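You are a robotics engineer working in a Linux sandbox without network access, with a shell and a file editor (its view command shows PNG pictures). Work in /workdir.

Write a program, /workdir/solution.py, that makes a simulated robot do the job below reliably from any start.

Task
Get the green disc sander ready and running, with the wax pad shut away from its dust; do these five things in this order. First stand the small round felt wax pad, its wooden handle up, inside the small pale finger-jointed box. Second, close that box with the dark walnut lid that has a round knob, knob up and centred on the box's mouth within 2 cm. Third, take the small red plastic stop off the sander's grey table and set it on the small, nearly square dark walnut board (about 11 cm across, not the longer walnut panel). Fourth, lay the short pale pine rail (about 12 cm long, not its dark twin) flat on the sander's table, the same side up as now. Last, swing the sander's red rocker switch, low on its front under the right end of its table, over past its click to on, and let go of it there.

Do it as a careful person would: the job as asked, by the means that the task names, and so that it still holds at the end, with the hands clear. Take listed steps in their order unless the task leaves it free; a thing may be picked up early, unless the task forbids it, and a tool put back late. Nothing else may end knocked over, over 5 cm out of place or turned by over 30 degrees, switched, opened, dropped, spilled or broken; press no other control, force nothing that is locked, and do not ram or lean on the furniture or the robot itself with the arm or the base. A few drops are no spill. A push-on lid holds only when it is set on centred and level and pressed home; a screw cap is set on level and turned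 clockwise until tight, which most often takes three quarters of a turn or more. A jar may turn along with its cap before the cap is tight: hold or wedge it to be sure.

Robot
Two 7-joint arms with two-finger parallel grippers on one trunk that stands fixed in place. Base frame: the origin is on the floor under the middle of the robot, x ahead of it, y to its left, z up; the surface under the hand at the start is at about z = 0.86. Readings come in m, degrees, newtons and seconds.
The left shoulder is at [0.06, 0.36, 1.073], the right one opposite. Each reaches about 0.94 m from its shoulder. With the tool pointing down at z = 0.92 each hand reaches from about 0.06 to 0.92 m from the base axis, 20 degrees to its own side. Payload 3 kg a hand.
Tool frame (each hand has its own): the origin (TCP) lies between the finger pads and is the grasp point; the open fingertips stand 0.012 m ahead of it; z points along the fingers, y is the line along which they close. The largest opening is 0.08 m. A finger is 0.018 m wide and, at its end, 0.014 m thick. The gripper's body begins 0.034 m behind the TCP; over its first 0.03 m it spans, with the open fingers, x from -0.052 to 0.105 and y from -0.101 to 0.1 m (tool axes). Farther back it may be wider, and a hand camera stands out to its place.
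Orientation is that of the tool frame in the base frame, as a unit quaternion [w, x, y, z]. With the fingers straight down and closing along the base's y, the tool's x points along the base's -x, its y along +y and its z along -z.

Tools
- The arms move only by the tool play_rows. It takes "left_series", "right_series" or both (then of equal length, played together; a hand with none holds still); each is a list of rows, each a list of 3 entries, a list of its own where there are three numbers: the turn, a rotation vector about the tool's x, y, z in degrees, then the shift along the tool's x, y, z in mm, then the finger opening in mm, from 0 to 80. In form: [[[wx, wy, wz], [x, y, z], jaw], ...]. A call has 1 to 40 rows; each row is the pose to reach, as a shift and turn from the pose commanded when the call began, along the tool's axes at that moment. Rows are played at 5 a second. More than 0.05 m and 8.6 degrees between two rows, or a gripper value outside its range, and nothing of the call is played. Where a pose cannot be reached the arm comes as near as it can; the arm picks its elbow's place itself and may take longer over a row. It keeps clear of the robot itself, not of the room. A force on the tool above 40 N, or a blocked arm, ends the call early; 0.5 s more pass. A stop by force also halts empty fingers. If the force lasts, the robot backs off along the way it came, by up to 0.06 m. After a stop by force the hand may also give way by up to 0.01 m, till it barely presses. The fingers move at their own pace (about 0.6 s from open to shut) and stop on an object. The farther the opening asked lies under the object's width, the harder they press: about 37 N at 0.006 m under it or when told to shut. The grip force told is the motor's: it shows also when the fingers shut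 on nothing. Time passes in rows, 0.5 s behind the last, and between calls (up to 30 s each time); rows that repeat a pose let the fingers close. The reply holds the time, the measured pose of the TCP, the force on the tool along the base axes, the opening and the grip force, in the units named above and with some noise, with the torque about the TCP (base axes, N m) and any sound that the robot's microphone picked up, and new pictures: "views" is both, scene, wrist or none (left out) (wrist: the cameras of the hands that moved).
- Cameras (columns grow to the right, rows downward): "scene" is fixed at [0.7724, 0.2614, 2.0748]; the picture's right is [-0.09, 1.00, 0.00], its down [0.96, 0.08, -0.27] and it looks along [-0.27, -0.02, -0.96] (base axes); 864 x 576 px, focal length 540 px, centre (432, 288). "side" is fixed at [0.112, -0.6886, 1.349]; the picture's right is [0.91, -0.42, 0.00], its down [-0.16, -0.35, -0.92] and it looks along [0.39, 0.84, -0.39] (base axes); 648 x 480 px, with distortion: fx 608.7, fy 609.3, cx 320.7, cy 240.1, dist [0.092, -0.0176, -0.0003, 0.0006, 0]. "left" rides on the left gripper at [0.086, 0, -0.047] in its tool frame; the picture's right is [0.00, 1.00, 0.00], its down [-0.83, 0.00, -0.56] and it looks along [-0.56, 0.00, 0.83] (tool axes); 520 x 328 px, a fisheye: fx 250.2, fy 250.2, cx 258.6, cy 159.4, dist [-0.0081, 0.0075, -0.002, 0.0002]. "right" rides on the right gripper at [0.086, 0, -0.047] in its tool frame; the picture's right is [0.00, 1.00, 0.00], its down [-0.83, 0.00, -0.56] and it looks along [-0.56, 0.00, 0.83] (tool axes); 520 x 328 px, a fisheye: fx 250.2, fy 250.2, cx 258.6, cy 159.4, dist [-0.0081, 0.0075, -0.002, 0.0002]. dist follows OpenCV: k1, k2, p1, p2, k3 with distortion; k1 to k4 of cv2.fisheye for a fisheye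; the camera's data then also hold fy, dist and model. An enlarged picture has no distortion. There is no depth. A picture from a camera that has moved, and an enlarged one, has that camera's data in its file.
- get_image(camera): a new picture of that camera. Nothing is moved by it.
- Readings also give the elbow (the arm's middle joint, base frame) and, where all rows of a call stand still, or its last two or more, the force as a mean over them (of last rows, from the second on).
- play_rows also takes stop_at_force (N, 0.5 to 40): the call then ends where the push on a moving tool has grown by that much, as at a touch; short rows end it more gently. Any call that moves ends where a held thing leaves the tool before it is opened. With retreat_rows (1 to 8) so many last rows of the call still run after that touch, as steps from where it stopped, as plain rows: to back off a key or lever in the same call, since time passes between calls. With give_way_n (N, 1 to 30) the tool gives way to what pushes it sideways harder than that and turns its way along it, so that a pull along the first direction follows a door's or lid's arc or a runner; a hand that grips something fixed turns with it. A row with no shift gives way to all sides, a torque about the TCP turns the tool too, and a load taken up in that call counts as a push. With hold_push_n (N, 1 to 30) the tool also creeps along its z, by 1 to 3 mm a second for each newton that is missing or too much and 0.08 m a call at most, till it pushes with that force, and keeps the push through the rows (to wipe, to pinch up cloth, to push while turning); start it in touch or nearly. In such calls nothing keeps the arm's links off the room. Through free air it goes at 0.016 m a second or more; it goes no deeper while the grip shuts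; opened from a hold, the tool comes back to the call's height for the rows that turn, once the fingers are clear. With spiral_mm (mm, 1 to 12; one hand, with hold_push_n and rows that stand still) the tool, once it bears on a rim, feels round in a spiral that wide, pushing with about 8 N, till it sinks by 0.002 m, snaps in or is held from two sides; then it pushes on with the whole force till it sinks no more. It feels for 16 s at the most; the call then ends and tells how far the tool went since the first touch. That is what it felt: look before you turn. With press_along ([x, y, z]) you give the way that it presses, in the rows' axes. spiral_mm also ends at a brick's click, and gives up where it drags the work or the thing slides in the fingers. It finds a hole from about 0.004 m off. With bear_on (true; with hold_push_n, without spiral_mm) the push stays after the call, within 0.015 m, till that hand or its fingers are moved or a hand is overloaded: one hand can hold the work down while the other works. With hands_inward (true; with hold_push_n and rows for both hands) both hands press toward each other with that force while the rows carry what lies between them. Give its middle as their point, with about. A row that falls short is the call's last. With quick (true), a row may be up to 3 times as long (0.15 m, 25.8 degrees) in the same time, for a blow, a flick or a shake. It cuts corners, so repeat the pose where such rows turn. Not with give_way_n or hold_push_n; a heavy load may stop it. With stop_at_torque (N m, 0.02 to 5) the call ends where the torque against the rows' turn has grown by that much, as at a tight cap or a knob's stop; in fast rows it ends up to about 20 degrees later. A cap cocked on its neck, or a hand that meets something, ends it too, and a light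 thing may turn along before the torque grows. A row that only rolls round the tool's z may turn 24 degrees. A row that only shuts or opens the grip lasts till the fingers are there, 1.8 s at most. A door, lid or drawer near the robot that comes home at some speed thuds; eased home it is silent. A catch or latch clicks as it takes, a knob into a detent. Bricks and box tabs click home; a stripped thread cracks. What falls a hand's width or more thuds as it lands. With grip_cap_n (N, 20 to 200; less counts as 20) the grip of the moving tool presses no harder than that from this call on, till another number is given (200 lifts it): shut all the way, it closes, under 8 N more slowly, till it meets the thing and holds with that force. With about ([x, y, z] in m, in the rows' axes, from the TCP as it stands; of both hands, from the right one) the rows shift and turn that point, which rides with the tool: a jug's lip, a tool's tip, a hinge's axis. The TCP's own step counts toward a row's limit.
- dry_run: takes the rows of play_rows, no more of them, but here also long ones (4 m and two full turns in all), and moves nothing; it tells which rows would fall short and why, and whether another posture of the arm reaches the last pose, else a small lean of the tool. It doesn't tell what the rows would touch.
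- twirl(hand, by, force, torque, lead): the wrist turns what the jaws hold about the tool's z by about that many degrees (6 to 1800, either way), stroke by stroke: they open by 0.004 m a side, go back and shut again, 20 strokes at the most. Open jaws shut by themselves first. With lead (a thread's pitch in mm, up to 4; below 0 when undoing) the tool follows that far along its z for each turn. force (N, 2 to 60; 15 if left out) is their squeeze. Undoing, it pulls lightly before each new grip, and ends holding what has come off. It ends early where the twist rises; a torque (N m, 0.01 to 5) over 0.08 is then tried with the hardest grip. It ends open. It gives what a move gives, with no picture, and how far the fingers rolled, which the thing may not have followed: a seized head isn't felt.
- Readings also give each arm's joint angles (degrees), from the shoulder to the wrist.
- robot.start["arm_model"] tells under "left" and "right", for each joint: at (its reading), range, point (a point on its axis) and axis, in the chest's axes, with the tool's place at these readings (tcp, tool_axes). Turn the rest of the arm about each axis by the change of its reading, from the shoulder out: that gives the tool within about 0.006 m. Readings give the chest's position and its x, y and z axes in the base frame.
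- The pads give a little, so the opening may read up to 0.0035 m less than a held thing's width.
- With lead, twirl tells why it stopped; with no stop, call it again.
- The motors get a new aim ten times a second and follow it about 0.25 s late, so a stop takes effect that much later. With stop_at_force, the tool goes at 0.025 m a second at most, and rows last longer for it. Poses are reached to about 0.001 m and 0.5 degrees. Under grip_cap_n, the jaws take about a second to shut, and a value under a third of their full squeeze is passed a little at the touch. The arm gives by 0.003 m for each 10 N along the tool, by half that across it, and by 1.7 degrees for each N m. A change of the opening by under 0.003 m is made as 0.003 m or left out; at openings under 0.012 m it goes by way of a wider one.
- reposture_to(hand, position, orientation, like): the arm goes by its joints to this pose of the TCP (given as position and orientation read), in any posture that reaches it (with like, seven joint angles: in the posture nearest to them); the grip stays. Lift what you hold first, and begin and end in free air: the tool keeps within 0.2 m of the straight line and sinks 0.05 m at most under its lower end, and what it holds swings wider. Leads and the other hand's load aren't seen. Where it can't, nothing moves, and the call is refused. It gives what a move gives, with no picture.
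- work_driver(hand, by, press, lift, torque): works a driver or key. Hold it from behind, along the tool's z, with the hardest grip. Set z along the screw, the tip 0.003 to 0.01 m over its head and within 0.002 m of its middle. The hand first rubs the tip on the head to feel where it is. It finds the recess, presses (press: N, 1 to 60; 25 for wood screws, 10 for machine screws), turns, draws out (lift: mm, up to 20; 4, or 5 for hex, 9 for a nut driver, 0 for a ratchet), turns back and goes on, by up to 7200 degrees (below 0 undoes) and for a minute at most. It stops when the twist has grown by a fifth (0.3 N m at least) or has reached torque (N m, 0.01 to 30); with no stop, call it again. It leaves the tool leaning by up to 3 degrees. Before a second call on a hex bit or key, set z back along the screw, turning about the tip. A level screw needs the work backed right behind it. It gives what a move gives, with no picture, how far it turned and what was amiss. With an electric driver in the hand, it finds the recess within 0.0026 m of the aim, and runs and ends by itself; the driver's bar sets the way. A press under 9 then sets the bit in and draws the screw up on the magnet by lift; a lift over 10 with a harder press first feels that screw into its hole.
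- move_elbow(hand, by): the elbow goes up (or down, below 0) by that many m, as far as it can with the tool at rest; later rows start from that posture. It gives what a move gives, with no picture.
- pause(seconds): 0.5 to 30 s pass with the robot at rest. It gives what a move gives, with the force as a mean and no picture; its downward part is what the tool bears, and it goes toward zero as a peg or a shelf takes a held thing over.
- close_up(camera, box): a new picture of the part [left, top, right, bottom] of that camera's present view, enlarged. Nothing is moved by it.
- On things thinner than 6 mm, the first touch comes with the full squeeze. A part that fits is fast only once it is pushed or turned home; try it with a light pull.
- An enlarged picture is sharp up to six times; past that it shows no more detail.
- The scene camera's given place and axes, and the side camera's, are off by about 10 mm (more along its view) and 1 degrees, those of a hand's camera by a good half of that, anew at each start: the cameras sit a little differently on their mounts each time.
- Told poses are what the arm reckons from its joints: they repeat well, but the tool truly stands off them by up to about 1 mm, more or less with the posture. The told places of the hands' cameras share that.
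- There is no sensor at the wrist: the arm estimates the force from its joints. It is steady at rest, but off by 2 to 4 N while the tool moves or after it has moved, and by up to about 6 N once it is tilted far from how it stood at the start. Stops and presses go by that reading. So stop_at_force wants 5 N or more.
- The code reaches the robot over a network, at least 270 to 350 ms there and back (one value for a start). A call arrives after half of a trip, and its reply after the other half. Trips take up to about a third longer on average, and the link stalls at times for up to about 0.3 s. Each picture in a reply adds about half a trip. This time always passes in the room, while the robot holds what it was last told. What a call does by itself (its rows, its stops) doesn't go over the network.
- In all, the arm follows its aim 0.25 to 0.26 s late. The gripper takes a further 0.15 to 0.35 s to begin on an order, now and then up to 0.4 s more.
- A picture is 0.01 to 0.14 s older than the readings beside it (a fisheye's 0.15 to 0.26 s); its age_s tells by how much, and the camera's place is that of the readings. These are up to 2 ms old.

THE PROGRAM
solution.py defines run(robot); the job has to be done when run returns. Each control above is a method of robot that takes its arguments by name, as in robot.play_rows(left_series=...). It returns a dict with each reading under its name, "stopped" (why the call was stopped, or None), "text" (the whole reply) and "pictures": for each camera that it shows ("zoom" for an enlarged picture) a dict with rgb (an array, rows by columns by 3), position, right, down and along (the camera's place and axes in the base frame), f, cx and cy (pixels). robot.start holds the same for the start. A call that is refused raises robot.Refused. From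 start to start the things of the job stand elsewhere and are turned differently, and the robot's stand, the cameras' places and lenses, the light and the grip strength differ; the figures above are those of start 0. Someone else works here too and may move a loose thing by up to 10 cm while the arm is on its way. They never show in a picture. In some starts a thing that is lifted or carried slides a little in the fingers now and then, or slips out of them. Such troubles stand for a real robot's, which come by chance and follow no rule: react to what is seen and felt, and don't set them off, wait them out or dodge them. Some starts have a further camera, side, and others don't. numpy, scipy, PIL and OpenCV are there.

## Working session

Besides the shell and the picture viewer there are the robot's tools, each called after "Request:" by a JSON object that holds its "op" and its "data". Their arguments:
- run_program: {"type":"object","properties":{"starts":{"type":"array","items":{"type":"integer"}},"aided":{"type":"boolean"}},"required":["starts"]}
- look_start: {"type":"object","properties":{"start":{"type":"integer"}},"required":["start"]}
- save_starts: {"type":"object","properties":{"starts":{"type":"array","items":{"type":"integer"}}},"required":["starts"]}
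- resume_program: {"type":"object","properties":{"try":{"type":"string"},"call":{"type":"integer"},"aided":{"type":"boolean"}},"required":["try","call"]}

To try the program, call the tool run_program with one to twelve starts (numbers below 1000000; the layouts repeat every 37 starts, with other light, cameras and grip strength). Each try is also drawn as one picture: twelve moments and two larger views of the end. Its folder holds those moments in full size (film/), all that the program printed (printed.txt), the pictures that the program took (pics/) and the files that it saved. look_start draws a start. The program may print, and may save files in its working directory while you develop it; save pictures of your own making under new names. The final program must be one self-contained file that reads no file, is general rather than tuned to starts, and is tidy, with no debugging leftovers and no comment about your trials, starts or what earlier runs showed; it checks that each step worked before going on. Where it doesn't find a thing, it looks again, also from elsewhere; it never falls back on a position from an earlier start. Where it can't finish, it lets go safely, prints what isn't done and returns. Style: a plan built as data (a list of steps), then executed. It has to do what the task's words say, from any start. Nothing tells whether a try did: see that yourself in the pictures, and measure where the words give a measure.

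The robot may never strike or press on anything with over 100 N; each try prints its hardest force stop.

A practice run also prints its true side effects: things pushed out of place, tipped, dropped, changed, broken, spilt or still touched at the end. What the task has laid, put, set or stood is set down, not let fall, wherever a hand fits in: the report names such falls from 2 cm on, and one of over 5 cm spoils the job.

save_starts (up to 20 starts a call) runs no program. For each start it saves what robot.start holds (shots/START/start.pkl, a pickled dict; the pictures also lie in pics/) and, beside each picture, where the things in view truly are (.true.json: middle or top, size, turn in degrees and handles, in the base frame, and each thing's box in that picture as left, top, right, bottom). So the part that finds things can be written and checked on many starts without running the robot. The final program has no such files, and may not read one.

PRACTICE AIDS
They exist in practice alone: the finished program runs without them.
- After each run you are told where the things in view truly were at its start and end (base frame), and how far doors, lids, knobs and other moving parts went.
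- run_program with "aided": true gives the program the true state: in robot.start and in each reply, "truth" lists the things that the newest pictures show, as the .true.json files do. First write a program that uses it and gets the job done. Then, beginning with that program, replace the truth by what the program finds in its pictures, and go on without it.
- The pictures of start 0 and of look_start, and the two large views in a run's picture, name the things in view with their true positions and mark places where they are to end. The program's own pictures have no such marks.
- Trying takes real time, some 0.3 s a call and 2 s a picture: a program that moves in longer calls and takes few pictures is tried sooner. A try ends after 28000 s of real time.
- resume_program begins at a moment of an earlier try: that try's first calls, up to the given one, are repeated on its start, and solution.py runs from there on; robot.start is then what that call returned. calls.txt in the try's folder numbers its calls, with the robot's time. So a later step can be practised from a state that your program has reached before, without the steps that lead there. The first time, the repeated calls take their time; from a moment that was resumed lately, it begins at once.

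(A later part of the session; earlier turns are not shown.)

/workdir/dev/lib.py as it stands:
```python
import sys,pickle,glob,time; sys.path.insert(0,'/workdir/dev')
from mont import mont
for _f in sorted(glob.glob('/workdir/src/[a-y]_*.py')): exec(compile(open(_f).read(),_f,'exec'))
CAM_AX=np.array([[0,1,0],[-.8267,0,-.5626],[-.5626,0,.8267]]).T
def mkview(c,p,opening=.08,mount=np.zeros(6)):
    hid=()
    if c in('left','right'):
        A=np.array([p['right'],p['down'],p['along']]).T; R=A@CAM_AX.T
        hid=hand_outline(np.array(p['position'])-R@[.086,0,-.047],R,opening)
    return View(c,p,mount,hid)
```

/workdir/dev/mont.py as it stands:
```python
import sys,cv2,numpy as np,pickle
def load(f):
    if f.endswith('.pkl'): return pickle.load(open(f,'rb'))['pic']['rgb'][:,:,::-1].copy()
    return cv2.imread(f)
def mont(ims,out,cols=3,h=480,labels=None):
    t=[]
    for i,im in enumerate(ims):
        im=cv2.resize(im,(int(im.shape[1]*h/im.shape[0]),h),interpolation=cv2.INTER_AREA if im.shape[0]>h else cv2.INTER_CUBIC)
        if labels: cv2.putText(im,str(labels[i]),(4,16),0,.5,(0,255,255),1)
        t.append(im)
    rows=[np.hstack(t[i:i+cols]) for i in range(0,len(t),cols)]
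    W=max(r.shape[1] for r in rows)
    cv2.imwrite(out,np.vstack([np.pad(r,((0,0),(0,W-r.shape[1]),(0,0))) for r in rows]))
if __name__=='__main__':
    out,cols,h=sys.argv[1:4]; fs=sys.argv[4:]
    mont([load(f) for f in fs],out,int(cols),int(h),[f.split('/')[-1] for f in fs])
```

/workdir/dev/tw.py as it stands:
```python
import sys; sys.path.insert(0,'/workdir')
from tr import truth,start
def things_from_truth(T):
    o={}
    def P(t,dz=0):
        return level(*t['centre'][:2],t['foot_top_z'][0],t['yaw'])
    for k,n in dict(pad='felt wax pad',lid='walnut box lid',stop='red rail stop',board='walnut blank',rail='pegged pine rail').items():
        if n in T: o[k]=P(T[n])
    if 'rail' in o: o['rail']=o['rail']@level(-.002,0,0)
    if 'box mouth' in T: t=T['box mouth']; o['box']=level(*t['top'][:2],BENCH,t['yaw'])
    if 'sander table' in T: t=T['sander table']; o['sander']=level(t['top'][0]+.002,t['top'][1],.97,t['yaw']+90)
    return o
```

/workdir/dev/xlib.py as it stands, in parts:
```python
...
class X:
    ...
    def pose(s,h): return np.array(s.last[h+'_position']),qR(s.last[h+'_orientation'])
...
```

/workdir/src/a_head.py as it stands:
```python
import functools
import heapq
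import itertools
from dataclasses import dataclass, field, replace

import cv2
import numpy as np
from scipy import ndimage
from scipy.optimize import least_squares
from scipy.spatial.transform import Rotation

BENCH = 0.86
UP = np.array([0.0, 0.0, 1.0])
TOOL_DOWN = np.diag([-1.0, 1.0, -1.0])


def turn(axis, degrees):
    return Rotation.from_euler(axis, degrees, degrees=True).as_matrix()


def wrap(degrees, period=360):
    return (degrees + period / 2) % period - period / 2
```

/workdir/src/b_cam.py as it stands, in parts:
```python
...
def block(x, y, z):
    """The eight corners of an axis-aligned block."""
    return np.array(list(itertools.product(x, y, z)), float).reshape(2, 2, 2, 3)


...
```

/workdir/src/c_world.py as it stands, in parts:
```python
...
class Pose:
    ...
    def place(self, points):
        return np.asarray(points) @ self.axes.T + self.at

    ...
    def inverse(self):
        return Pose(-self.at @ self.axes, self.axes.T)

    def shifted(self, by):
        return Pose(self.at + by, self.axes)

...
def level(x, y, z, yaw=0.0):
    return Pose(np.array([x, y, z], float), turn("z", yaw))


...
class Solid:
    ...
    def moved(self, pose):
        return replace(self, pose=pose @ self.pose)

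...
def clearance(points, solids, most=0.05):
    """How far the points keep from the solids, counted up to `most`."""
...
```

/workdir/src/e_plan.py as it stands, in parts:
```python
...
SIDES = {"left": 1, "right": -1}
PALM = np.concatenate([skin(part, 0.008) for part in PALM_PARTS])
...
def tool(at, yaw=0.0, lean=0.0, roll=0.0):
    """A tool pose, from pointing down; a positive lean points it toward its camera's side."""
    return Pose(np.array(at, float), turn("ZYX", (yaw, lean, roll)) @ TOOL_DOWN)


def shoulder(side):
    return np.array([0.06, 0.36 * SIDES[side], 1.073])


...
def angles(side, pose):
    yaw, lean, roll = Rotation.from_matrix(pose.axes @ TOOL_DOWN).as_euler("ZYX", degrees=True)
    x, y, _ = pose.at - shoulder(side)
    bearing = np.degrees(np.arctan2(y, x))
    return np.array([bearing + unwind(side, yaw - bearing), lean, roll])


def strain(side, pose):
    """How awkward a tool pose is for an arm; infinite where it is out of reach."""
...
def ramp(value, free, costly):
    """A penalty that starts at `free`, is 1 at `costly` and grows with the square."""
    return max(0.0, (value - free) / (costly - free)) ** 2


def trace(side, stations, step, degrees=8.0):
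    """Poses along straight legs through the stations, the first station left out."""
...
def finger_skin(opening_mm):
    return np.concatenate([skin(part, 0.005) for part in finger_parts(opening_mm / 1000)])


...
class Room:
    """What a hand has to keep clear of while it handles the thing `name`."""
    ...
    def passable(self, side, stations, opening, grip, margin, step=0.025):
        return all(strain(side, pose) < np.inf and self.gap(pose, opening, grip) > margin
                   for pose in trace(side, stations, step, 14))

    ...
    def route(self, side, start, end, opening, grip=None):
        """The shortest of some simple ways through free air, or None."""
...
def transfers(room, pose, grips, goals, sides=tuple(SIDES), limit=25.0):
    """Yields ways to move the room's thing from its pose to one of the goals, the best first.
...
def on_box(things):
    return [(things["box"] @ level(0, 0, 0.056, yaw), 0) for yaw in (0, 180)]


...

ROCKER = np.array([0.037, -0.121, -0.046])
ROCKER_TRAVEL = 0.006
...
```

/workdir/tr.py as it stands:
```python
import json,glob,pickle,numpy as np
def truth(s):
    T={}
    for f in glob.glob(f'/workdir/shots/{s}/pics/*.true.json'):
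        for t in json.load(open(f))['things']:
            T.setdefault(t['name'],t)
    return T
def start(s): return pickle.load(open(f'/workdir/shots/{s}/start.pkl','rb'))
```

View /workdir/start0/pics/000_scene.png

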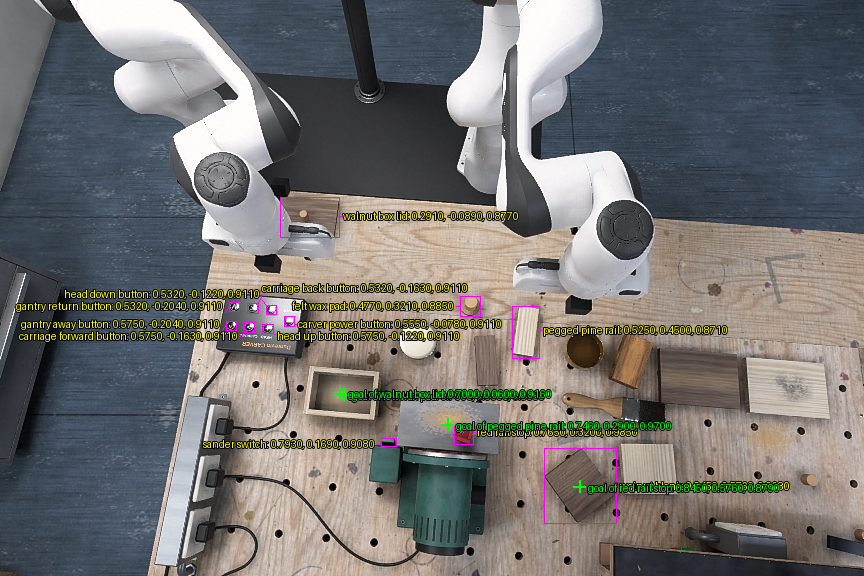

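View /workdir/start0/pics/000_side.png

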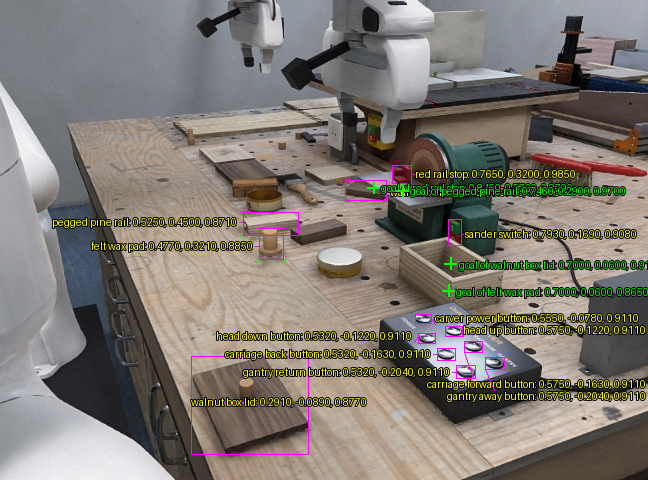

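```bash
cd /workdir; cat dev/t5.py dev/t3.py; ls runs runs/006_start3; python3 -c "
import json
from tr import *
for k,v in truth(0).items(): print(json.dumps(v))
"
```

```text
exec(open('/workdir/dev/lib.py').read()); exec(open('/workdir/dev/tw.py').read())
class NoC:
    def cost(s,p): return 0
for s in range(37):
    th=things_from_truth(truth(s)); o=f'{s:2d}'
    for name,gr,goal in (('pad',pad_grips,in_box),('lid',lid_grips,on_box),('stop',stop_grips,on_board),('rail',rail_grips,on_table)):
        t=time.time(); room=Room(th,NoC(),name); G=goal(th)
        p=next(transfers(room,th[name],list(gr(th[name])),G),None)
        if p is None: o+=f' | {name} NONE {time.time()-t:.1f}s'; th[name]=G[0][0]; continue
        a=angles(p.side,p.lift[0]);b=angles(p.side,p.lower[0])
        r=room.route(p.side,p.lift[-1],p.lower[-1],p.grip.width,p.grip)
        o+=f' | {name} {p.side[0]} c{p.cost:.1f} y{a[0]:.0f}>{b[0]:.0f} l{a[1]:.0f} w{len(p.lift)}{len(p.lower)} r{r and len(r)} {time.time()-t:.1f}s'; th[name]=p.goal
        if name=='rail': q=th['sander'].inverse()@p.goal; o+=f' at{np.round(q.at[:2]*1000)} {wrap(q.yaw+90,180):.0f} g{p.grip.tool.at[0]*1000:.0f}'
    print(o,flush=True)
exec(open('/workdir/dev/t2.py').read().split("if __name__")[0])
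def sweep(views,grid,levels):
    logs=[np.log(blur(v.rgb.astype(np.float32),.6)+20) for v in views]
    best=np.full(grid.shape,9.,np.float32); H=np.zeros(grid.shape,np.float32); vol=[]
    for z in levels:
        P=grid.points(z); F=[]
        for v,l in zip(views,logs):
            im,seen=v.sample(l,P); seen&=v.steep(P,55)
            g=im.mean(2); g=blur(g,.6)-blur(g,2.5)
            F.append((g/np.sqrt(blur(g*g,2.)+.008**2),seen.astype(np.float32)))
        n=sum(s for g,s in F); t=sum(g*s for g,s in F); q=sum(g*g*s for g,s in F)
        pairs=n*(n-1); c=blur(t*t-q,1.5)/(blur(pairs,1.5)+1)
        vol.append(c)
    vol=np.array(vol); return vol
ims=[]
for s in (3,14,25):
    V,T=load(s); S=np.array(T['sander table']['top']); g=Grid(S+[-.55,-.55,0],S+[.3,.5,0],.002)
    lv=BENCH+np.r_[0:.07:.004,.07:.22:.01]
    t=time.time(); vol=sweep(V,g,lv); print(time.time()-t)
    vol[0]+=.05
    H=lv[vol.argmax(0)]-BENCH; c=vol.max(0)
    im=cv2.applyColorMap(np.clip(H/.12*255,0,255).astype(np.uint8),cv2.COLORMAP_TURBO); im[c<.25]=255
    ims+=[im,V[8].sample(V[8].rgb,g.points(BENCH))[0][:,:,::-1].copy()]
mont(ims[::2]+ims[1::2],'/workdir/pics/a.png',3,520)
runs:
003_start0
004_start0
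005_start0
006_start14
006_start21
006_start25
006_start29
006_start3
006_start4
007_start20

runs/006_start3:
calls.txt
film
film.png
mount.pkl
pics
printed.txt
solution.py
survey.pkl
{"name": "felt wax pad", "centre": [0.477, 0.321, 0.885], "size": [0.046, 0.046, 0.05], "yaw": -28.0, "tilt": 0, "foot_top_z": [0.86, 0.91], "box": [259, 228, 283, 259]}
{"name": "finger-jointed box", "top": [0.7, 0.06, 0.865], "size": [0.124, 0.074], "yaw": -90.0}
{"name": "walnut box lid", "centre": [0.291, -0.089, 0.877], "size": [0.15, 0.1, 0.034], "yaw": -90.0, "tilt": 0, "foot_top_z": [0.86, 0.894], "box": [191, 356, 308, 454]}
{"name": "box mouth", "top": [0.7, 0.06, 0.916], "size": [0.152, 0.102], "yaw": -90.0}
{"name": "red rail stop", "centre": [0.765, 0.32, 0.985], "size": [0.032, 0.028, 0.03], "yaw": -103.0, "tilt": 0, "foot_top_z": [0.97, 1.0], "box": [392, 165, 411, 183]}
{"name": "walnut blank", "centre": [0.845, 0.576, 0.868], "size": [0.1, 0.11, 0.016], "yaw": -50.0, "tilt": 0, "foot_top_z": [0.86, 0.876], "box": [345, 180, 386, 200]}
{"name": "pegged pine rail", "centre": [0.525, 0.45, 0.871], "size": [0.114, 0.045, 0.022], "yaw": 175.0, "tilt": 0, "foot_top_z": [0.86, 0.882], "box": [243, 212, 298, 235]}
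{"name": "sander table", "top": [0.746, 0.29, 0.97], "size": [0.19, 0.088], "yaw": -90.0}
{"name": "sander switch", "centre": [0.793, 0.169, 0.908], "handles": [[0.788, 0.169, 0.907]], "moves": "turns", "axis": [0.0, 1.0, 0.0], "pivot": [0.794, 0.169, 0.908], "now": -11.0, "shut_open": [-11.0, 11.0], "box": [448, 219, 461, 245]}
{"name": "carver power button", "centre": [0.555, -0.078, 0.911], "handles": [[0.555, -0.078, 0.913]], "moves": "slides", "axis": [0.0, 0.0, -1.0], "now": -0.0, "shut_open": [0.0, 0.002], "box": [415, 314, 431, 323]}
{"name": "head down button", "centre": [0.532, -0.122, 0.911], "handles": [[0.532, -0.122, 0.913]], "moves": "slides", "axis": [0.0, 0.0, -1.0], "now": -0.0, "shut_open": [0.0, 0.002], "box": [418, 333, 435, 343]}
{"name": "head up button", "centre": [0.575, -0.122, 0.911], "handles": [[0.575, -0.122, 0.913]], "moves": "slides", "axis": [0.0, 0.0, -1.0], "now": -0.0, "shut_open": [0.0, 0.002], "box": [445, 326, 462, 336]}
{"name": "carriage back button", "centre": [0.532, -0.163, 0.911], "handles": [[0.532, -0.163, 0.913]], "moves": "slides", "axis": [0.0, 0.0, -1.0], "now": -0.0, "shut_open": [0.0, 0.002], "box": [437, 348, 455, 360]}
{"name": "carriage forward button", "centre": [0.575, -0.163, 0.911], "handles": [[0.575, -0.163, 0.913]], "moves": "slides", "axis": [0.0, 0.0, -1.0], "now": -0.0, "shut_open": [0.0, 0.002], "box": [464, 341, 482, 352]}
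{"name": "gantry return button", "centre": [0.532, -0.204, 0.911], "handles": [[0.532, -0.204, 0.913]], "moves": "slides", "axis": [0.0, 0.0, -1.0], "now": -0.0, "shut_open": [0.0, 0.002], "box": [456, 365, 475, 378]}
{"name": "gantry away button", "centre": [0.575, -0.204, 0.911], "handles": [[0.575, -0.204, 0.913]], "moves": "slides", "axis": [0.0, 0.0, -1.0], "now": -0.0, "shut_open": [0.0, 0.002], "box": [485, 357, 504, 369]}
```

```bash
cd /workdir; python3 - <<'E'
s=open('src/e_plan.py').read()
i=s.index('ROCKER = np.array')
s=s[:i]+'''ROCKER = np.array([0.038, -0.124, -0.046])
ROCKER_TRAVEL = 0.006


def presses(room, sander):
    """Ways to push the rocker's upper half in with the shut fingers, the best first.

    Each is a side and the stations from free air to the first touch."""
    ahead = sander.axes[:, 0]
    tips = block((-0.009, 0.009), (-0.014, 0.014), (0.009, 0.009)).reshape(-1, 3)
    found = []
    for yaw, lean, roll in itertools.product(range(-180, 180, 15), range(-50, 51, 5), range(-30, 31, 5)):
        axes = tool(np.zeros(3), sander.yaw + yaw, lean, roll).axes
        if axes[:, 2] @ ahead < 0.05 or abs(axes[:, 1] @ ahead) < 0.7:
            continue
        corners = tips @ axes.T
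        weight = np.exp(corners @ ahead / 0.004)
        tip = weight @ corners / weight.sum()
        tip += ahead * ((corners @ ahead).max() - tip @ ahead)
        touch = Pose(sander.place(ROCKER) - tip, axes)
        near, deepest = touch.shifted(-0.01 * ahead), touch.shifted(ROCKER_TRAVEL * ahead)
        if clearance(deepest.place(PALM[::7]), room.solids) < 0.005:
            continue
        gap = min(*(clearance(pose.place(PALM), room.solids) for pose in (near, deepest)),
                  clearance(near.place(finger_skin(0)), room.solids))
        cost = (ramp(gap, 0.016, 0.012) + ramp(axes[:, 2] @ ahead, 0.17, 0.08) + (lean / 45) ** 2
                + room.clutter.cost(near.place(PALM)))
        found += [(cost + strain(side, deepest), side, near, touch) for side in SIDES if gap > 0.004]
    for cost, side, near, touch in sorted(found, key=lambda option: option[0]):
        for away in (-touch.axes[:, 2], UP) if cost < np.inf else ():
            stations = [near.shifted(0.11 * away), near]
            if room.passable(side, stations, 0, None, 0.004, 0.008):
                yield side, stations + [touch]
                break
'''
open('src/e_plan.py','w').write(s)
E
python3 dev/t7.py
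```

```text
0 left 2.6 [-111.   20.    0.] [ -3. -37.] -21 -30 2.0
    left [-90.  25.   5.] [ 0.09  0.42 -0.9 ] 0.0124 0.017 [-0.01 -0.05  0.1 ] 1.0
    left [-90.  25.  10.] [ 0.17  0.42 -0.89] 0.0102 0.0167 [-0.02 -0.05  0.1 ] 1.0
    left [-90.  30.   5.] [ 0.09  0.5  -0.86] 0.0124 0.0152 [-0.01 -0.05  0.09] 1.0
4 right 2.9 [ 69. -10.   0.] [ -3. -37.] -21 40 1.1
    right [-90.  25.   5.] [ 0.09  0.42 -0.9 ] 0.0124 0.017 [-0.01 -0.05  0.1 ] 1.0
    right [-75.  25.  10.] [ 0.06  0.45 -0.89] 0.0114 0.0135 [-0.01 -0.05  0.1 ] 1.0
    right [-90.  25.  10.] [ 0.17  0.42 -0.89] 0.0102 0.0167 [-0.02 -0.05  0.1 ] 1.1
9 left 2.9 [-69. -10.   0.] [-3. 37.] 21 40 3.9
    right [105. -20. -10.] [ 0.08  0.37 -0.93] 0.0134 0.0152 [-0.01 -0.04  0.1 ] 1.1
    right [-75.  20.  10.] [ 0.08  0.37 -0.93] 0.0134 0.0152 [-0.01 -0.04  0.1 ] 1.1
    right [105. -25. -10.] [ 0.06  0.45 -0.89] 0.0114 0.0135 [-0.01 -0.05  0.1 ] 1.1
21 left 3.0 [-69. -10.   0.] [-3. 37.] 21 -40 0.2
25 left 2.7 [-111.   20.    0.] [ -3. -37.] -21 -30 2.6
    left [-90.  25.   5.] [ 0.09  0.42 -0.9 ] 0.0124 0.017 [-0.01 -0.05  0.1 ] 1.0
    left [-90.  25.  10.] [ 0.17  0.42 -0.89] 0.0102 0.0167 [-0.02 -0.05  0.1 ] 1.0
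    left [-90.  30.   5.] [ 0.09  0.5  -0.86] 0.0124 0.0152 [-0.01 -0.05  0.09] 1.1
6 left 2.7 [-111.   20.    0.] [ -3. -37.] -21 -30 2.6
    left [-90.  25.  10.] [ 0.17  0.42 -0.89] 0.0102 0.0167 [-0.02 -0.05  0.1 ] 1.0
    left [-90.  20.  10.] [ 0.17  0.34 -0.93] 0.0066 0.0183 [-0.02 -0.04  0.1 ] 1.0
    left [-90.  30.  10.] [ 0.17  0.49 -0.85] 0.0076 0.0148 [-0.02 -0.05  0.09] 1.0
8 left 2.6 [-111.   20.    0.] [ -3. -37.] -21 30 2.5
    left [-90.  25.  10.] [ 0.17  0.42 -0.89] 0.0102 0.0167 [-0.02 -0.05  0.1 ] 1.0
    left [-90.  25.   5.] [ 0.09  0.42 -0.9 ] 0.0124 0.017 [-0.01 -0.05  0.1 ] 1.0
    left [-90.  20.   5.] [ 0.09  0.34 -0.94] 0.0095 0.0181 [-0.01 -0.04  0.1 ] 1.0
```

```bash
cd /workdir; python3 - <<'E'
s=open('src/e_plan.py').read()
i=s.index('ROCKER = np.array')
s=s[:i]+'''ROCKER = np.array([0.038, -0.124, -0.046])
ROCKER_TRAVEL = 0.006


def fingertip(axes, opening, ahead):
    """The foremost spot of the lowest fingertip, from the TCP."""
    lowest = -np.sign(axes[2, 1])
    corners = block((-0.009, 0.009), lowest * (opening / 2 + np.array([0.014, 0 if opening else -0.014])),
                    (0.01, 0.01)).reshape(-1, 3) @ axes.T
    weight = np.exp(corners @ ahead / 0.004)
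    spot = weight @ corners / weight.sum()
    return spot + ahead * ((corners @ ahead).max() - spot @ ahead)


def presses(room, sander):
    """Yields ways to push the rocker's upper half in with a fingertip, the best first.

    Each is a side, an opening and the stations from free air to the first touch."""
    ahead, found = sander.axes[:, 0], []
    for opening, pitch, lean, spin, flip in itertools.product(
            (0.0, 0.08), range(5, 66, 10), range(10, 51, 5), range(-30, 31, 15), (90, -90)):
        axes = sander.axes @ turn("xy", (lean, -pitch))[:, :] @ turn("z", spin + flip) @ TOOL_DOWN
        touch = Pose(sander.place(ROCKER) - fingertip(axes, opening, ahead), axes)
        near, deepest = touch.shifted(-0.01 * ahead), touch.shifted(ROCKER_TRAVEL * ahead)
        if clearance(deepest.place(PALM[::7]), room.solids) < 0.005:
            continue
        gap = min(min(clearance(pose.place(PALM), room.solids),
                      clearance(pose.place(finger_skin(round(opening * 1000))), room.solids) + 0.005)
                  for pose in (near, deepest))
        cost = ramp(gap, 0.014, 0.01) + (lean / 45) ** 2 + room.clutter.cost(near.place(PALM))
        found += [(cost + strain(side, deepest), side, opening, near, touch) for side in SIDES if gap > 0.004]
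    for cost, side, opening, near, touch in sorted(found, key=lambda option: option[0]):
        for away in (UP, -touch.axes[:, 2]) if cost < np.inf else ():
            stations = [near.shifted(0.11 * away), near]
            if room.passable(side, stations, opening, None, 0.004, 0.008):
                yield side, opening, stations + [touch]
                break
'''
open('src/e_plan.py','w').write(s)
E
cat > dev/t8.py <<'E'
exec(open('/workdir/dev/lib.py').read()); exec(open('/workdir/dev/tw.py').read())
class NoC:
    def cost(s,p): return 0
seen=set()
for s in range(37):
    th=things_from_truth(truth(s)); th['lid']=on_box(th)[0][0]; del th['stop'],th['pad']
    key=tuple(th['sander'].at[:2].round(2))
    if key in seen: continue
    seen.add(key)
    th['rail']=th['sander']@level(-.003,-.037,0,69)
    t=time.time(); room=Room(th,NoC()); print(s,key)
    for k,(side,op,st) in zip(range(2),presses(room,th['sander'])):
        T=st[-1]; print('   ',side,op,angles(side,T).round(),T.axes[:,2].round(2),round(strain(side,T),1),round(clearance(T.shifted([.006,0,0]).place(PALM),room.solids),4),round(clearance(T.shifted([.006,0,0]).place(finger_skin(round(op*1000))),room.solids),4),(st[0].at-st[1].at).round(2),round(time.time()-t,1))
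E
python3 dev/t8.py
```

```text
0 (np.float64(0.75), np.float64(0.29))
    left 0.0 [-88.  20.   5.] [ 0.08  0.34 -0.94] 0.1 0.0103 0.0063 [0.   0.   0.11] 1.3
    left 0.08 [-110.   37.   10.] [ 0.37  0.5  -0.78] 0.1 0.0116 0.0058 [0.   0.   0.11] 1.3
1 (np.float64(0.75), np.float64(0.34))
    left 0.0 [-88.  20.   5.] [ 0.08  0.34 -0.94] 0.1 0.0103 0.0063 [0.   0.   0.11] 1.2
    left 0.08 [-110.   37.   10.] [ 0.37  0.5  -0.78] 0.1 0.0116 0.0058 [0.   0.   0.11] 1.3
3 (np.float64(0.75), np.float64(0.14))
    right 0.08 [ 84. -24. -21.] [ 0.4   0.34 -0.85] 0.1 0.0095 0.0057 [0.   0.   0.11] 1.3
    right 0.0 [-71.  23.  12.] [ 0.08  0.42 -0.9 ] 0.7 0.0098 0.0071 [0.   0.   0.11] 1.3
4 (np.float64(0.8), np.float64(-0.01))
    right 0.08 [ 84. -24. -21.] [ 0.4   0.34 -0.85] 0.1 0.0095 0.0057 [0.   0.   0.11] 1.3
    right 0.0 [-71.  23.  12.] [ 0.08  0.42 -0.9 ] 0.1 0.0098 0.0071 [0.   0.   0.11] 1.3
5 (np.float64(0.75), np.float64(0.04))
    right 0.08 [ 84. -24. -21.] [ 0.4   0.34 -0.85] 0.1 0.0095 0.0057 [0.   0.   0.11] 1.3
    right 0.0 [-71.  23.  12.] [ 0.08  0.42 -0.9 ] 0.3 0.0098 0.0071 [0.   0.   0.11] 1.3
6 (np.float64(0.8), np.float64(0.29))
    left 0.08 [-104.   30.   -3.] [ 0.08  0.5  -0.86] 0.1 0.013 0.0056 [0.   0.   0.11] 1.3
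    left 0.08 [-104.   25.   -2.] [ 0.08  0.42 -0.9 ] 0.1 0.0082 0.0069 [0.   0.   0.11] 1.3
8 (np.float64(0.8), np.float64(0.34))
    left 0.08 [-104.   30.   -3.] [ 0.08  0.5  -0.86] 0.1 0.013 0.0056 [0.   0.   0.11] 1.2
    left 0.0 [-88.  20.   5.] [ 0.08  0.34 -0.94] 0.2 0.0103 0.0063 [0.   0.   0.11] 1.3
11 (np.float64(0.8), np.float64(0.09))
    right 0.08 [ 84. -24. -21.] [ 0.4   0.34 -0.85] 0.1 0.0095 0.0057 [0.   0.   0.11] 1.2
    right 0.0 [-71.  23.  12.] [ 0.08  0.42 -0.9 ] 0.7 0.0098 0.0071 [0.   0.   0.11] 1.3
12 (np.float64(0.75), np.float64(0.24))
    left 0.0 [-88.  20.   5.] [ 0.08  0.34 -0.94] 0.1 0.0103 0.0063 [0.   0.   0.11] 1.2
    left 0.08 [-104.   30.   -3.] [ 0.08  0.5  -0.86] 0.1 0.013 0.0056 [0.   0.   0.11] 1.2
21 (np.float64(0.85), np.float64(0.14))
25 (np.float64(0.75), np.float64(0.39))
    left 0.0 [-88.  20.   5.] [ 0.08  0.34 -0.94] 0.1 0.0103 0.0063 [0.   0.   0.11] 1.2
    left 0.08 [-110.   37.   10.] [ 0.37  0.5  -0.78] 0.1 0.0116 0.0058 [0.   0.   0.11] 1.2
```

```bash
cd /workdir; cat > dev/t9.py <<'E'
exec(open('/workdir/dev/lib.py').read()); exec(open('/workdir/dev/tw.py').read())
class NoC:
    def cost(s,p): return 0
def stretch(side,pose):
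    x, _, z = pose.axes.T
    flange = pose.at - 0.207 * z - shoulder(side)
    o = flange - (flange @ z) * z; o /= np.linalg.norm(o)
    return np.linalg.norm(flange - 0.088 * o)
th=things_from_truth(truth(21)); th['lid']=on_box(th)[0][0]; del th['stop'],th['pad']
th['rail']=th['sander']@level(-.003,.037,0,111)
room=Room(th,NoC()); S=th['sander']; ahead=np.array([1.,0,0]); F=[]
for opening,pitch,lean,spin,flip in itertools.product((0,.04,.08),range(15,86,5),range(0,51,5),range(-60,61,10),(90,-90)):
    axes=turn("xy",(lean,-pitch))@turn("z",spin+flip)@TOOL_DOWN
    for y in (-.124,-.13):
        touch=Pose(S.place([.038,y,-.046])-fingertip(axes,opening,ahead),axes); near,deep=touch.shifted(-.006*ahead),touch.shifted(.006*ahead)
        st={sd:stretch(sd,deep) for sd in SIDES if strain(sd,deep)<np.inf}
        if not st: continue
        if clearance(deep.place(PALM[::7]),room.solids)<-.002: continue
        g=min(clearance(p.place(PALM),room.solids) for p in (near,deep)); gf=clearance(deep.place(finger_skin(round(opening*1000))),room.solids)
        F.append((min(g,gf+.005),g,gf,opening,pitch,lean,spin,flip,y,{k:round(float(v),3) for k,v in st.items()}))
F.sort(key=lambda f:-f[0])
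for f in F[:25]: print(np.round(f[:3],4),f[3:])
for s in range(37):
    if truth(s)['sander table']['top'][0]>.82: print(s)
E
time python3 dev/t9.py
```

```text
[0.0044 0.0044 0.0064] (0.08, 55, 5, -20, 90, -0.13, {'right': 0.701})
[0.0043 0.0043 0.0031] (0.04, 40, 10, -20, 90, -0.13, {'right': 0.712})
[0.0034 0.0034 0.0064] (0.08, 55, 10, -20, 90, -0.124, {'right': 0.704})
[0.003  0.003  0.0065] (0.08, 50, 10, -20, 90, -0.124, {'right': 0.709})
[0.0028 0.0028 0.0065] (0.08, 50, 10, -20, 90, -0.13, {'right': 0.707})
[0.0023 0.0023 0.0065] (0.04, 50, 5, -20, -90, -0.13, {'left': 0.709})
[0.0022 0.0022 0.0062] (0.08, 65, 0, -30, -90, -0.13, {'left': 0.7, 'right': 0.687})
[0.0021 0.0021 0.0065] (0.08, 50, 15, -20, 90, -0.124, {'right': 0.709})
[0.002  0.002  0.0065] (0.08, 50, 5, -20, 90, -0.13, {'right': 0.708})
[0.0017 0.0017 0.0064] (0.08, 55, 5, -10, 90, -0.124, {'right': 0.708})
[0.0017 0.0017 0.0064] (0.08, 55, 5, -10, -90, -0.124, {'left': 0.71})
[0.0016 0.0016 0.0058] (0.04, 45, 10, -20, 90, -0.13, {'right': 0.705})
[0.0014 0.0014 0.0065] (0.08, 50, 5, -10, 90, -0.13, {'right': 0.713})
[0.0014 0.0014 0.0066] (0.04, 45, 10, -10, 90, -0.124, {'right': 0.71})
[0.0014 0.0014 0.0062] (0.08, 65, 5, -30, -90, -0.124, {'left': 0.702, 'right': 0.691})
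[0.001  0.001  0.0063] (0.08, 60, 0, -10, 90, -0.13, {'right': 0.701})
[0.001  0.001  0.0063] (0.08, 60, 0, -10, -90, -0.13, {'left': 0.701})
[0.001  0.001  0.0066] (0.04, 45, 5, -20, 90, -0.13, {'right': 0.707})
[0.001  0.001  0.0064] (0.04, 55, 5, -30, -90, -0.13, {'left': 0.704})
[0.0006 0.0006 0.0066] (0.04, 45, 5, -10, 90, -0.13, {'right': 0.71})
[0.0006 0.0006 0.0064] (0.04, 55, 10, -30, -90, -0.124, {'left': 0.708})
[0.0006 0.0006 0.0064] (0.04, 55, 10, -30, -90, -0.13, {'left': 0.711})
[0.0006 0.0006 0.0041] (0.04, 45, 10, -20, 90, -0.124, {'right': 0.707})
[0.0005 0.0005 0.0064] (0.08, 55, 0, -10, 90, -0.13, {'right': 0.708})
[0.0005 0.0005 0.0064] (0.08, 55, 0, -10, -90, -0.13, {'left': 0.707})
21
real	0m14.466s
user	0m14.532s
sys	0m0.080s
```

```bash
cd /workdir; sed -i 's/from scipy.optimize import least_squares/from scipy.optimize import least_squares, minimize/' src/a_head.py; python3 - <<'E'
s=open('src/e_plan.py').read()
i=s.index('def presses(')
s=s[:i]+'''def presses(room, sander):
    """Yields ways to push the rocker's upper half in with a fingertip, the best first.

    Each is a side, an opening and the stations from free air to the first touch."""
    ahead = sander.axes[:, 0]

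    def touch(attitude, opening, flip):
        pitch, lean, spin, aside = attitude
        axes = sander.axes @ turn("xy", (lean, -pitch)) @ turn("z", spin + flip) @ TOOL_DOWN
        return Pose(sander.place(ROCKER + (0, aside / 5000, 0)) - fingertip(axes, opening, ahead), axes)

    def cost(attitude, side, opening, flip):
        first = touch(attitude, opening, flip)
        near, deepest = first.shifted(-0.007 * ahead), first.shifted(ROCKER_TRAVEL * ahead)
        effort = strain(side, deepest)
        if effort == np.inf or clearance(deepest.place(PALM[::7]), room.solids) < -0.002:
            return 1000
        gap = min(clearance(near.place(PALM), room.solids), clearance(deepest.place(PALM), room.solids),
                  clearance(deepest.place(finger_skin(round(opening * 1000))), room.solids) + 0.008)
        return (0.3 * effort + ramp(gap, 0.014, 0.011) + ramp(attitude[0], 12, 5) + (attitude[3] / 30) ** 2
                + room.clutter.cost(near.place(PALM)))

    attitudes = list(itertools.product(range(10, 61, 15), range(5, 36, 10), (-20, 0, 20), (-20,)))
    options = []
    for hand in itertools.product(SIDES, (0.0, 0.08), (90, -90)):
        start = np.array(min(attitudes, key=lambda attitude: cost(attitude, *hand)), float)
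        if cost(start, *hand) < 1000:
            simplex = start + np.vstack([np.zeros(4), np.diag([6, 5, 8, 10])])
            best = minimize(cost, start, hand, "Nelder-Mead", options={"initial_simplex": simplex, "maxfev": 70})
            options.append((best.fun, *hand[:2], touch(best.x, *hand[1:])))
    for _, side, opening, first in sorted(options, key=lambda option: option[0]):
        near = first.shifted(-0.007 * ahead)
        for away in (UP, (UP - first.axes[:, 2]) / 2, -first.axes[:, 2]):
            stations = [near.shifted(0.11 * away), near]
            if room.passable(side, stations, opening, None, 0.75 * min(room.gap(near, opening), 0.008), 0.008):
                yield side, opening, stations + [first]
                break
'''
s=s.replace("ROCKER = np.array([0.038, -0.124, -0.046])","ROCKER = np.array([0.038, -0.121, -0.046])")
open('src/e_plan.py','w').write(s)
E
sed -i 's/(st\[0\].at-st\[1\].at).round(2)/(st[0].at-st[1].at).round(2),round((T.at+fingertip(T.axes,op,np.array([1.,0,0]))-th["sander"].at)[1],4)/' dev/t8.py; python3 dev/t8.py
```

```text
0 (np.float64(0.75), np.float64(0.29))
    left 0.0 [-92.  25.   9.] [ 0.18  0.41 -0.89] 0.1 0.0139 0.0076 [0.   0.   0.11] -0.1222 2.0
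    left 0.08 [-63.  18.  23.] [ 0.21  0.43 -0.88] 0.0 0.0116 0.0035 [0.   0.   0.11] -0.1231 2.0
1 (np.float64(0.75), np.float64(0.34))
    left 0.0 [-92.  25.   9.] [ 0.18  0.41 -0.89] 0.1 0.0139 0.0076 [0.   0.   0.11] -0.1222 1.2
    left 0.08 [-64.  17.  23.] [ 0.24  0.42 -0.88] 0.0 0.0111 0.0042 [0.   0.   0.11] -0.122 1.2
3 (np.float64(0.75), np.float64(0.14))
    right 0.08 [ 82. -29. -19.] [ 0.38  0.41 -0.83] 0.1 0.0117 0.0038 [0.   0.   0.11] -0.1241 2.1
    left 0.0 [-93.  26.  12.] [ 0.23  0.41 -0.88] 1.4 0.0127 0.0075 [0.   0.   0.11] -0.1223 2.1
4 (np.float64(0.8), np.float64(-0.01))
    right 0.0 [-92.  25.   9.] [ 0.17  0.42 -0.89] 1.5 0.0138 0.0075 [0.   0.   0.11] -0.1218 1.3
    right 0.08 [ 82. -30. -19.] [ 0.38  0.42 -0.82] 0.1 0.0117 0.0037 [0.   0.   0.11] -0.1239 1.3
5 (np.float64(0.75), np.float64(0.04))
    right 0.08 [ 82. -29. -19.] [ 0.38  0.41 -0.83] 0.1 0.0117 0.0038 [0.   0.   0.11] -0.1241 1.7
    right 0.08 [-66.  15.  24.] [ 0.28  0.38 -0.88] 0.1 0.0109 0.0074 [0.   0.   0.11] -0.1235 1.7
6 (np.float64(0.8), np.float64(0.29))
    left 0.0 [-93.  25.  10.] [ 0.2   0.41 -0.89] 0.1 0.0134 0.0076 [0.   0.   0.11] -0.123 1.1
    left 0.08 [-102.   30.   -0.] [ 0.1   0.49 -0.87] 0.1 0.0131 0.0059 [0.   0.   0.11] -0.1234 1.1
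8 (np.float64(0.8), np.float64(0.34))
    left 0.0 [-92.  26.  10.] [ 0.19  0.42 -0.89] 0.1 0.0137 0.0076 [0.   0.   0.11] -0.121 1.1
    left 0.08 [-102.   30.   -0.] [ 0.1   0.49 -0.87] 0.1 0.013 0.0061 [0.   0.   0.11] -0.1235 1.1
11 (np.float64(0.8), np.float64(0.09))
    right 0.08 [ 82. -30. -19.] [ 0.38  0.42 -0.82] 0.1 0.0117 0.0037 [0.   0.   0.11] -0.1239 1.6
    right 0.0 [-88.  24.   9.] [ 0.14  0.41 -0.9 ] 1.9 0.0135 0.0066 [-0.01 -0.05  0.1 ] -0.1217 1.6
12 (np.float64(0.75), np.float64(0.24))
    left 0.0 [-92.  25.   9.] [ 0.18  0.41 -0.89] 0.1 0.0139 0.0076 [0.   0.   0.11] -0.1222 2.0
    left 0.08 [-104.   36.   16.] [ 0.4   0.48 -0.78] 0.1 0.0111 0.0032 [0.   0.   0.11] -0.1234 2.1
21 (np.float64(0.85), np.float64(0.14))
    right 0.08 [ 85. -22. -47.] [ 0.75  0.19 -0.63] 1.5 0.0057 0.0065 [-0.04 -0.01  0.09] -0.1257 0.6
    left 0.08 [-94.  16.  56.] [ 0.84  0.1  -0.54] 1.6 0.0035 0.0063 [-0.05 -0.01  0.08] -0.1254 0.6
25 (np.float64(0.75), np.float64(0.39))
    left 0.0 [-92.  25.   9.] [ 0.18  0.41 -0.89] 0.1 0.0139 0.0076 [0.   0.   0.11] -0.1222 1.2
    left 0.08 [ 82. -29. -19.] [ 0.39  0.41 -0.82] 0.8 0.0117 0.0037 [0.   0.   0.11] -0.1239 1.2
```

```bash
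cd /workdir; cat > src/f_arm.py <<'E'

# ---------------------------------------------------------------- the arms

class Setback(Exception):
    """Something didn't go as planned; the step may be tried again."""


OPEN, SHUT = 0.08, 0.0
EASY_POSTURE = {"left": [-3, -25, -21, 112, -9, 92, -23], "right": [-6, -25, -19, 112, -8, 92, -24]}


class Arm:
    """One arm of the robot. Both arms share the dict of the latest readings."""

    def __init__(self, robot, readings, side):
        self.robot, self.readings, self.side = robot, readings, side
        self.rest = tool((0.42, 0.58 * SIDES[side], 1.28))
        self.jaw = OPEN

    def call(self, control, **arguments):
        reply = getattr(self.robot, control)(**arguments)
        self.readings.update(reply)
        return reply

    @property
    def pose(self):
        w, x, y, z = self.readings[f"{self.side}_orientation"]
        return Pose(np.array(self.readings[f"{self.side}_position"], float),
                    Rotation.from_quat([x, y, z, w]).as_matrix())

    @property
    def width(self):
        return self.readings[f"{self.side}_width"]

    def series(self, poses):
        back = self.pose.inverse()
        return {f"{self.side}_series": [
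            [Rotation.from_matrix(step.axes).as_rotvec(degrees=True).tolist(), (1000 * step.at).tolist(),
             float(1000 * min(self.jaw, OPEN))] for step in (back @ pose for pose in poses)]}

    def follow(self, stations, step=0.03, force=None):
        """Moves through the stations; returns why the arm stopped early, or None."""
        poses = []
        for leg in zip([self.pose, *stations], stations):
            poses += trace(self.side, leg, step, 7) + [leg[1]]
        guard = {} if force is None else {"stop_at_force": force}
        for first in range(0, len(poses), 22):
            stopped = self.call("play_rows", **self.series(poses[first:first + 22]), **guard)["stopped"]
            if stopped:
                return stopped
        return None

    def go(self, stations, step=0.03, force=None):
        """Moves through the stations, and insists on arriving."""
        stopped = self.follow(stations, step, force)
        if stopped:
            raise Setback(f"the {self.side} arm was stopped: {stopped}")
        miss = stations[-1].inverse() @ self.pose
        if np.linalg.norm(miss.at) > 0.006 or Rotation.from_matrix(miss.axes).magnitude() > 0.06:
            raise Setback(f"the {self.side} arm fell short")

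    def reaches(self, stations):
        poses = trace(self.side, [self.pose, *stations], 0.25, 60)[:40]
        return "fall short" not in self.robot.dry_run(**self.series(poses))["text"]

    def set_jaw(self, opening):
        self.jaw = opening
        self.call("play_rows", **self.series([self.pose] * 3))

    def ease_posture(self):
        """At the rest pose, undoes whatever drift the elbow has gathered."""
        posture = EASY_POSTURE[self.side]
        if np.abs(np.subtract(self.readings[f"{self.side}_joint angles"], posture)).max() > 30:
            with contextlib.suppress(self.robot.Refused):
                self.call("reposture_to", hand=self.side, position=self.rest.at.tolist(),
                          orientation=[0, 0, 1, 0], like=posture)
E
sed -i 's/^import functools/import contextlib\nimport functools/' src/a_head.py
cat > dev/aid1.py <<'E'
import pickle,sys
LOG=[]
class NoC:
    def cost(s,p): return 0
NAMES=dict(pad='felt wax pad',lid='walnut box lid',stop='red rail stop',board='walnut blank',rail='pegged pine rail',box='box mouth',sander='sander table')
def things_from_truth(L):
    T={}
    for t in L: T.setdefault(t['name'],t)
    o={}
    for k in ('pad','lid','stop','board','rail'):
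        if NAMES[k] in T: t=T[NAMES[k]]; o[k]=level(*t['centre'][:2],t['foot_top_z'][0],t['yaw'])
    if 'rail' in o: o['rail']=o['rail']@level(-.002,0,0)
    if 'box mouth' in T: t=T['box mouth']; o['box']=level(*t['top'][:2],BENCH,t['yaw'])
    if 'sander table' in T: t=T['sander table']; o['sander']=level(t['top'][0]+.002,t['top'][1],.97,t['yaw']+90)
    return o
CAM_AX=np.array([[0,1,0],[-.8267,0,-.5626],[-.5626,0,.8267]]).T
def run(robot):
    R=dict(robot.start); arms={s:Arm(robot,R,s) for s in SIDES}; things=things_from_truth(R['truth'])
    oc=Arm.call
    def call(self,control,**a):
        r=oc(self,control,**a)
        if r.get('stopped'): print('   STOP',r['stopped'],r[self.side+'_contact_force'])
        if 'ound' in r['text'] or 'heard' in r['text']: print('   TEXT',[l for l in r['text'].split('\n') if 'ound' in l or 'heard' in l])
        return r
    Arm.call=call
    def look(cam,tag):
        r=arms['left'].call('get_image',camera=cam)
        LOG.append(dict(tag=tag,cam=cam,pic=r['pictures'][cam],state={k:v for k,v in r.items() if k not in('pictures',)}))
        new=things_from_truth(r['truth']); moved={}
        for k,p in new.items():
            if k in things and k!=held[0]:
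                d=np.linalg.norm(p.at-things[k].at)
                if d>.003: print('  ',tag,'MOVED',k,np.round((p.at-things[k].at)*1000),round(wrap(p.yaw-things[k].yaw)),'t',r['t']); moved[k]=d
            things[k]=p
        return moved
    def tinfo(k):
        return [{a:b for a,b in t.items() if a in('centre','yaw','tilt','foot_top_z','size','now')} for t in R['truth'] if t['name']==NAMES.get(k,k)]
    held=[None]
    def travel(arm,goal,name=None,grip=None):
        room=Room(things,NoC(),name if grip else None)
        way=room.route(arm.side,arm.pose,goal,grip.width if grip else arm.jaw,grip)
        if way is None: raise Setback('no route')
        arm.go(way[1:])
    def park(arm):
        if np.linalg.norm(arm.pose.at-arm.rest.at)>.02: travel(arm,arm.rest); arm.ease_posture()
    try:
        for a in arms.values(): park(a)
        look('scene','survey')
        for side,poses in (('right',[(.40,-.33,0,25),(.38,-.08,35,20),(.58,-.02,25,12),(.62,-.22,-25,-3),(.56,-.42,0,8)]),('left',[(.40,.48,0,25),(.38,.22,-35,20),(.62,.2,-25,5),(.66,.42,25,-3),(.58,.62,0,8)])):
            for x,y,yaw,lean in poses:
                p=tool((0,0,0),yaw,lean); p=p.shifted(np.array([x,y,1.28])-p.place([.086,0,-.047]))
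                if strain(side,p)>3: print('strain',side,x,y,strain(side,p)); continue
                travel(arms[side],p); look(side,'survey')
            park(arms[side])
        for name,gr,goal,dest in (('pad',pad_grips,in_box,'box'),('lid',lid_grips,on_box,'box'),('stop',stop_grips,on_board,'board'),('rail',rail_grips,on_table,'sander')):
          for attempt in range(3):
            try:
                for k in range(4):
                    room=Room(things,NoC(),name)
                    T=next(t for t in transfers(room,things[name],list(gr(things[name])),goal(things)) if room.route(t.side,t.lift[-1],t.lower[-1],t.grip.width,t.grip))
                    arm=arms[T.side]; park(arms['left' if T.side=='right' else 'right'])
                    print(name,T.side,round(T.cost,1),angles(T.side,T.lift[0]).round(),angles(T.side,T.lower[0]).round(),'t',R['t'],'reach',arm.reaches([T.lift[-1],*T.lift[::-1][1:],*T.lift[1:],*T.lower[::-1]]))
                    arm.jaw=OPEN
                    travel(arm,T.lift[-1])
                    if name not in look(T.side,'hover_'+name): break
                arm.set_jaw(T.grip.opening)
                arm.go(T.lift[::-1][1:],.01,12)
                if name in look(T.side,'at_'+name):
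                    arm.go(T.lift[1:],.01); continue
                arm.set_jaw(SHUT); held[0]=name
                print('   grip',arm.width,R[T.side+'_finger_force'],'want',T.grip.width,R[T.side+'_contact_force'])
                arm.go(T.lift[1:],.01); look(T.side,'lifted_'+name)
                print('   lifted',arm.width,tinfo(name),np.round(((arm.pose@T.grip.tool.inverse()).at-things[name].at)*1000,1))
                travel(arm,T.lower[-1],name,T.grip)
                mv=look(T.side,'over_'+name)
                print('   over',arm.width,tinfo(name),np.round(((arm.pose@T.grip.tool.inverse()).at-things[name].at)*1000,1))
                if dest in mv: print('DEST MOVED'); return
                arm.go(T.lower[::-1][1:-1]+[T.lower[0].shifted(.012*UP)],.01,12)
                st=arm.follow([T.lower[0].shifted(-.005*UP)],.002,6)
                print('   down',st,np.round((arm.pose.at-T.lower[0].at)*1000,1),R[T.side+'_contact_force'])
                arm.set_jaw(T.grip.opening); held[0]=None; things[name]=T.goal
                arm.go(T.lower[1:],.01); arm.jaw=OPEN; arm.go([arm.pose.shifted(.02*UP)]); look(T.side,'after_'+name)
                print('   after',tinfo(name),'goal',T.goal.at.round(3),round(T.goal.yaw),R[T.side+'_joint angles'])
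                break
            except Setback as e:
                print('SETBACK',e,arm.width,R['t'],R['text'][-300:]); held[0]=None
                look(arm.side,'setback_'+name); print(tinfo(name),arm.pose.at)
                arm.jaw=OPEN if arm.width<.005 else arm.jaw
                arm.follow([arm.pose.shifted(.05*UP)]); look(arm.side,'setback2_'+name); print(tinfo(name))
                if any(t['tilt']>20 for t in tinfo(name)) or arm.jaw==SHUT: return
        room=Room(things,NoC())
        side,op,st=next(presses(room,things['sander'])); arm=arms[side]; park(arms['left' if side=='right' else 'right'])
        print('switch',side,op,angles(side,st[0]).round(),arm.reaches(st))
        travel(arm,st[0]); look(side,'hover_switch'); arm.set_jaw(op)
        arm.go([st[1]],.01,12); look(side,'near_switch')
        for d in (0,.002,.004,.006,.008):
            s=arm.follow([st[2].shifted([d,0,0])],.002,20); 
            r=arm.call('get_image',camera=side)
            print('   push',d,np.round((arm.pose.at-st[2].at)*1000,1),R[side+'_contact_force'],tinfo('sander switch'))
            if s or (tinfo('sander switch') and tinfo('sander switch')[0]['now']>8): break
        arm.go([st[1],st[0]],.01); look(side,'after_switch'); park(arm); look('scene','end'); print(R['t'])
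    finally:
        pickle.dump(LOG,open('log.pkl','wb'))
E
cat src/[a-y]_*.py dev/aid1.py > solution.py; python3 -c "import solution"
```

```text
(no output)
```

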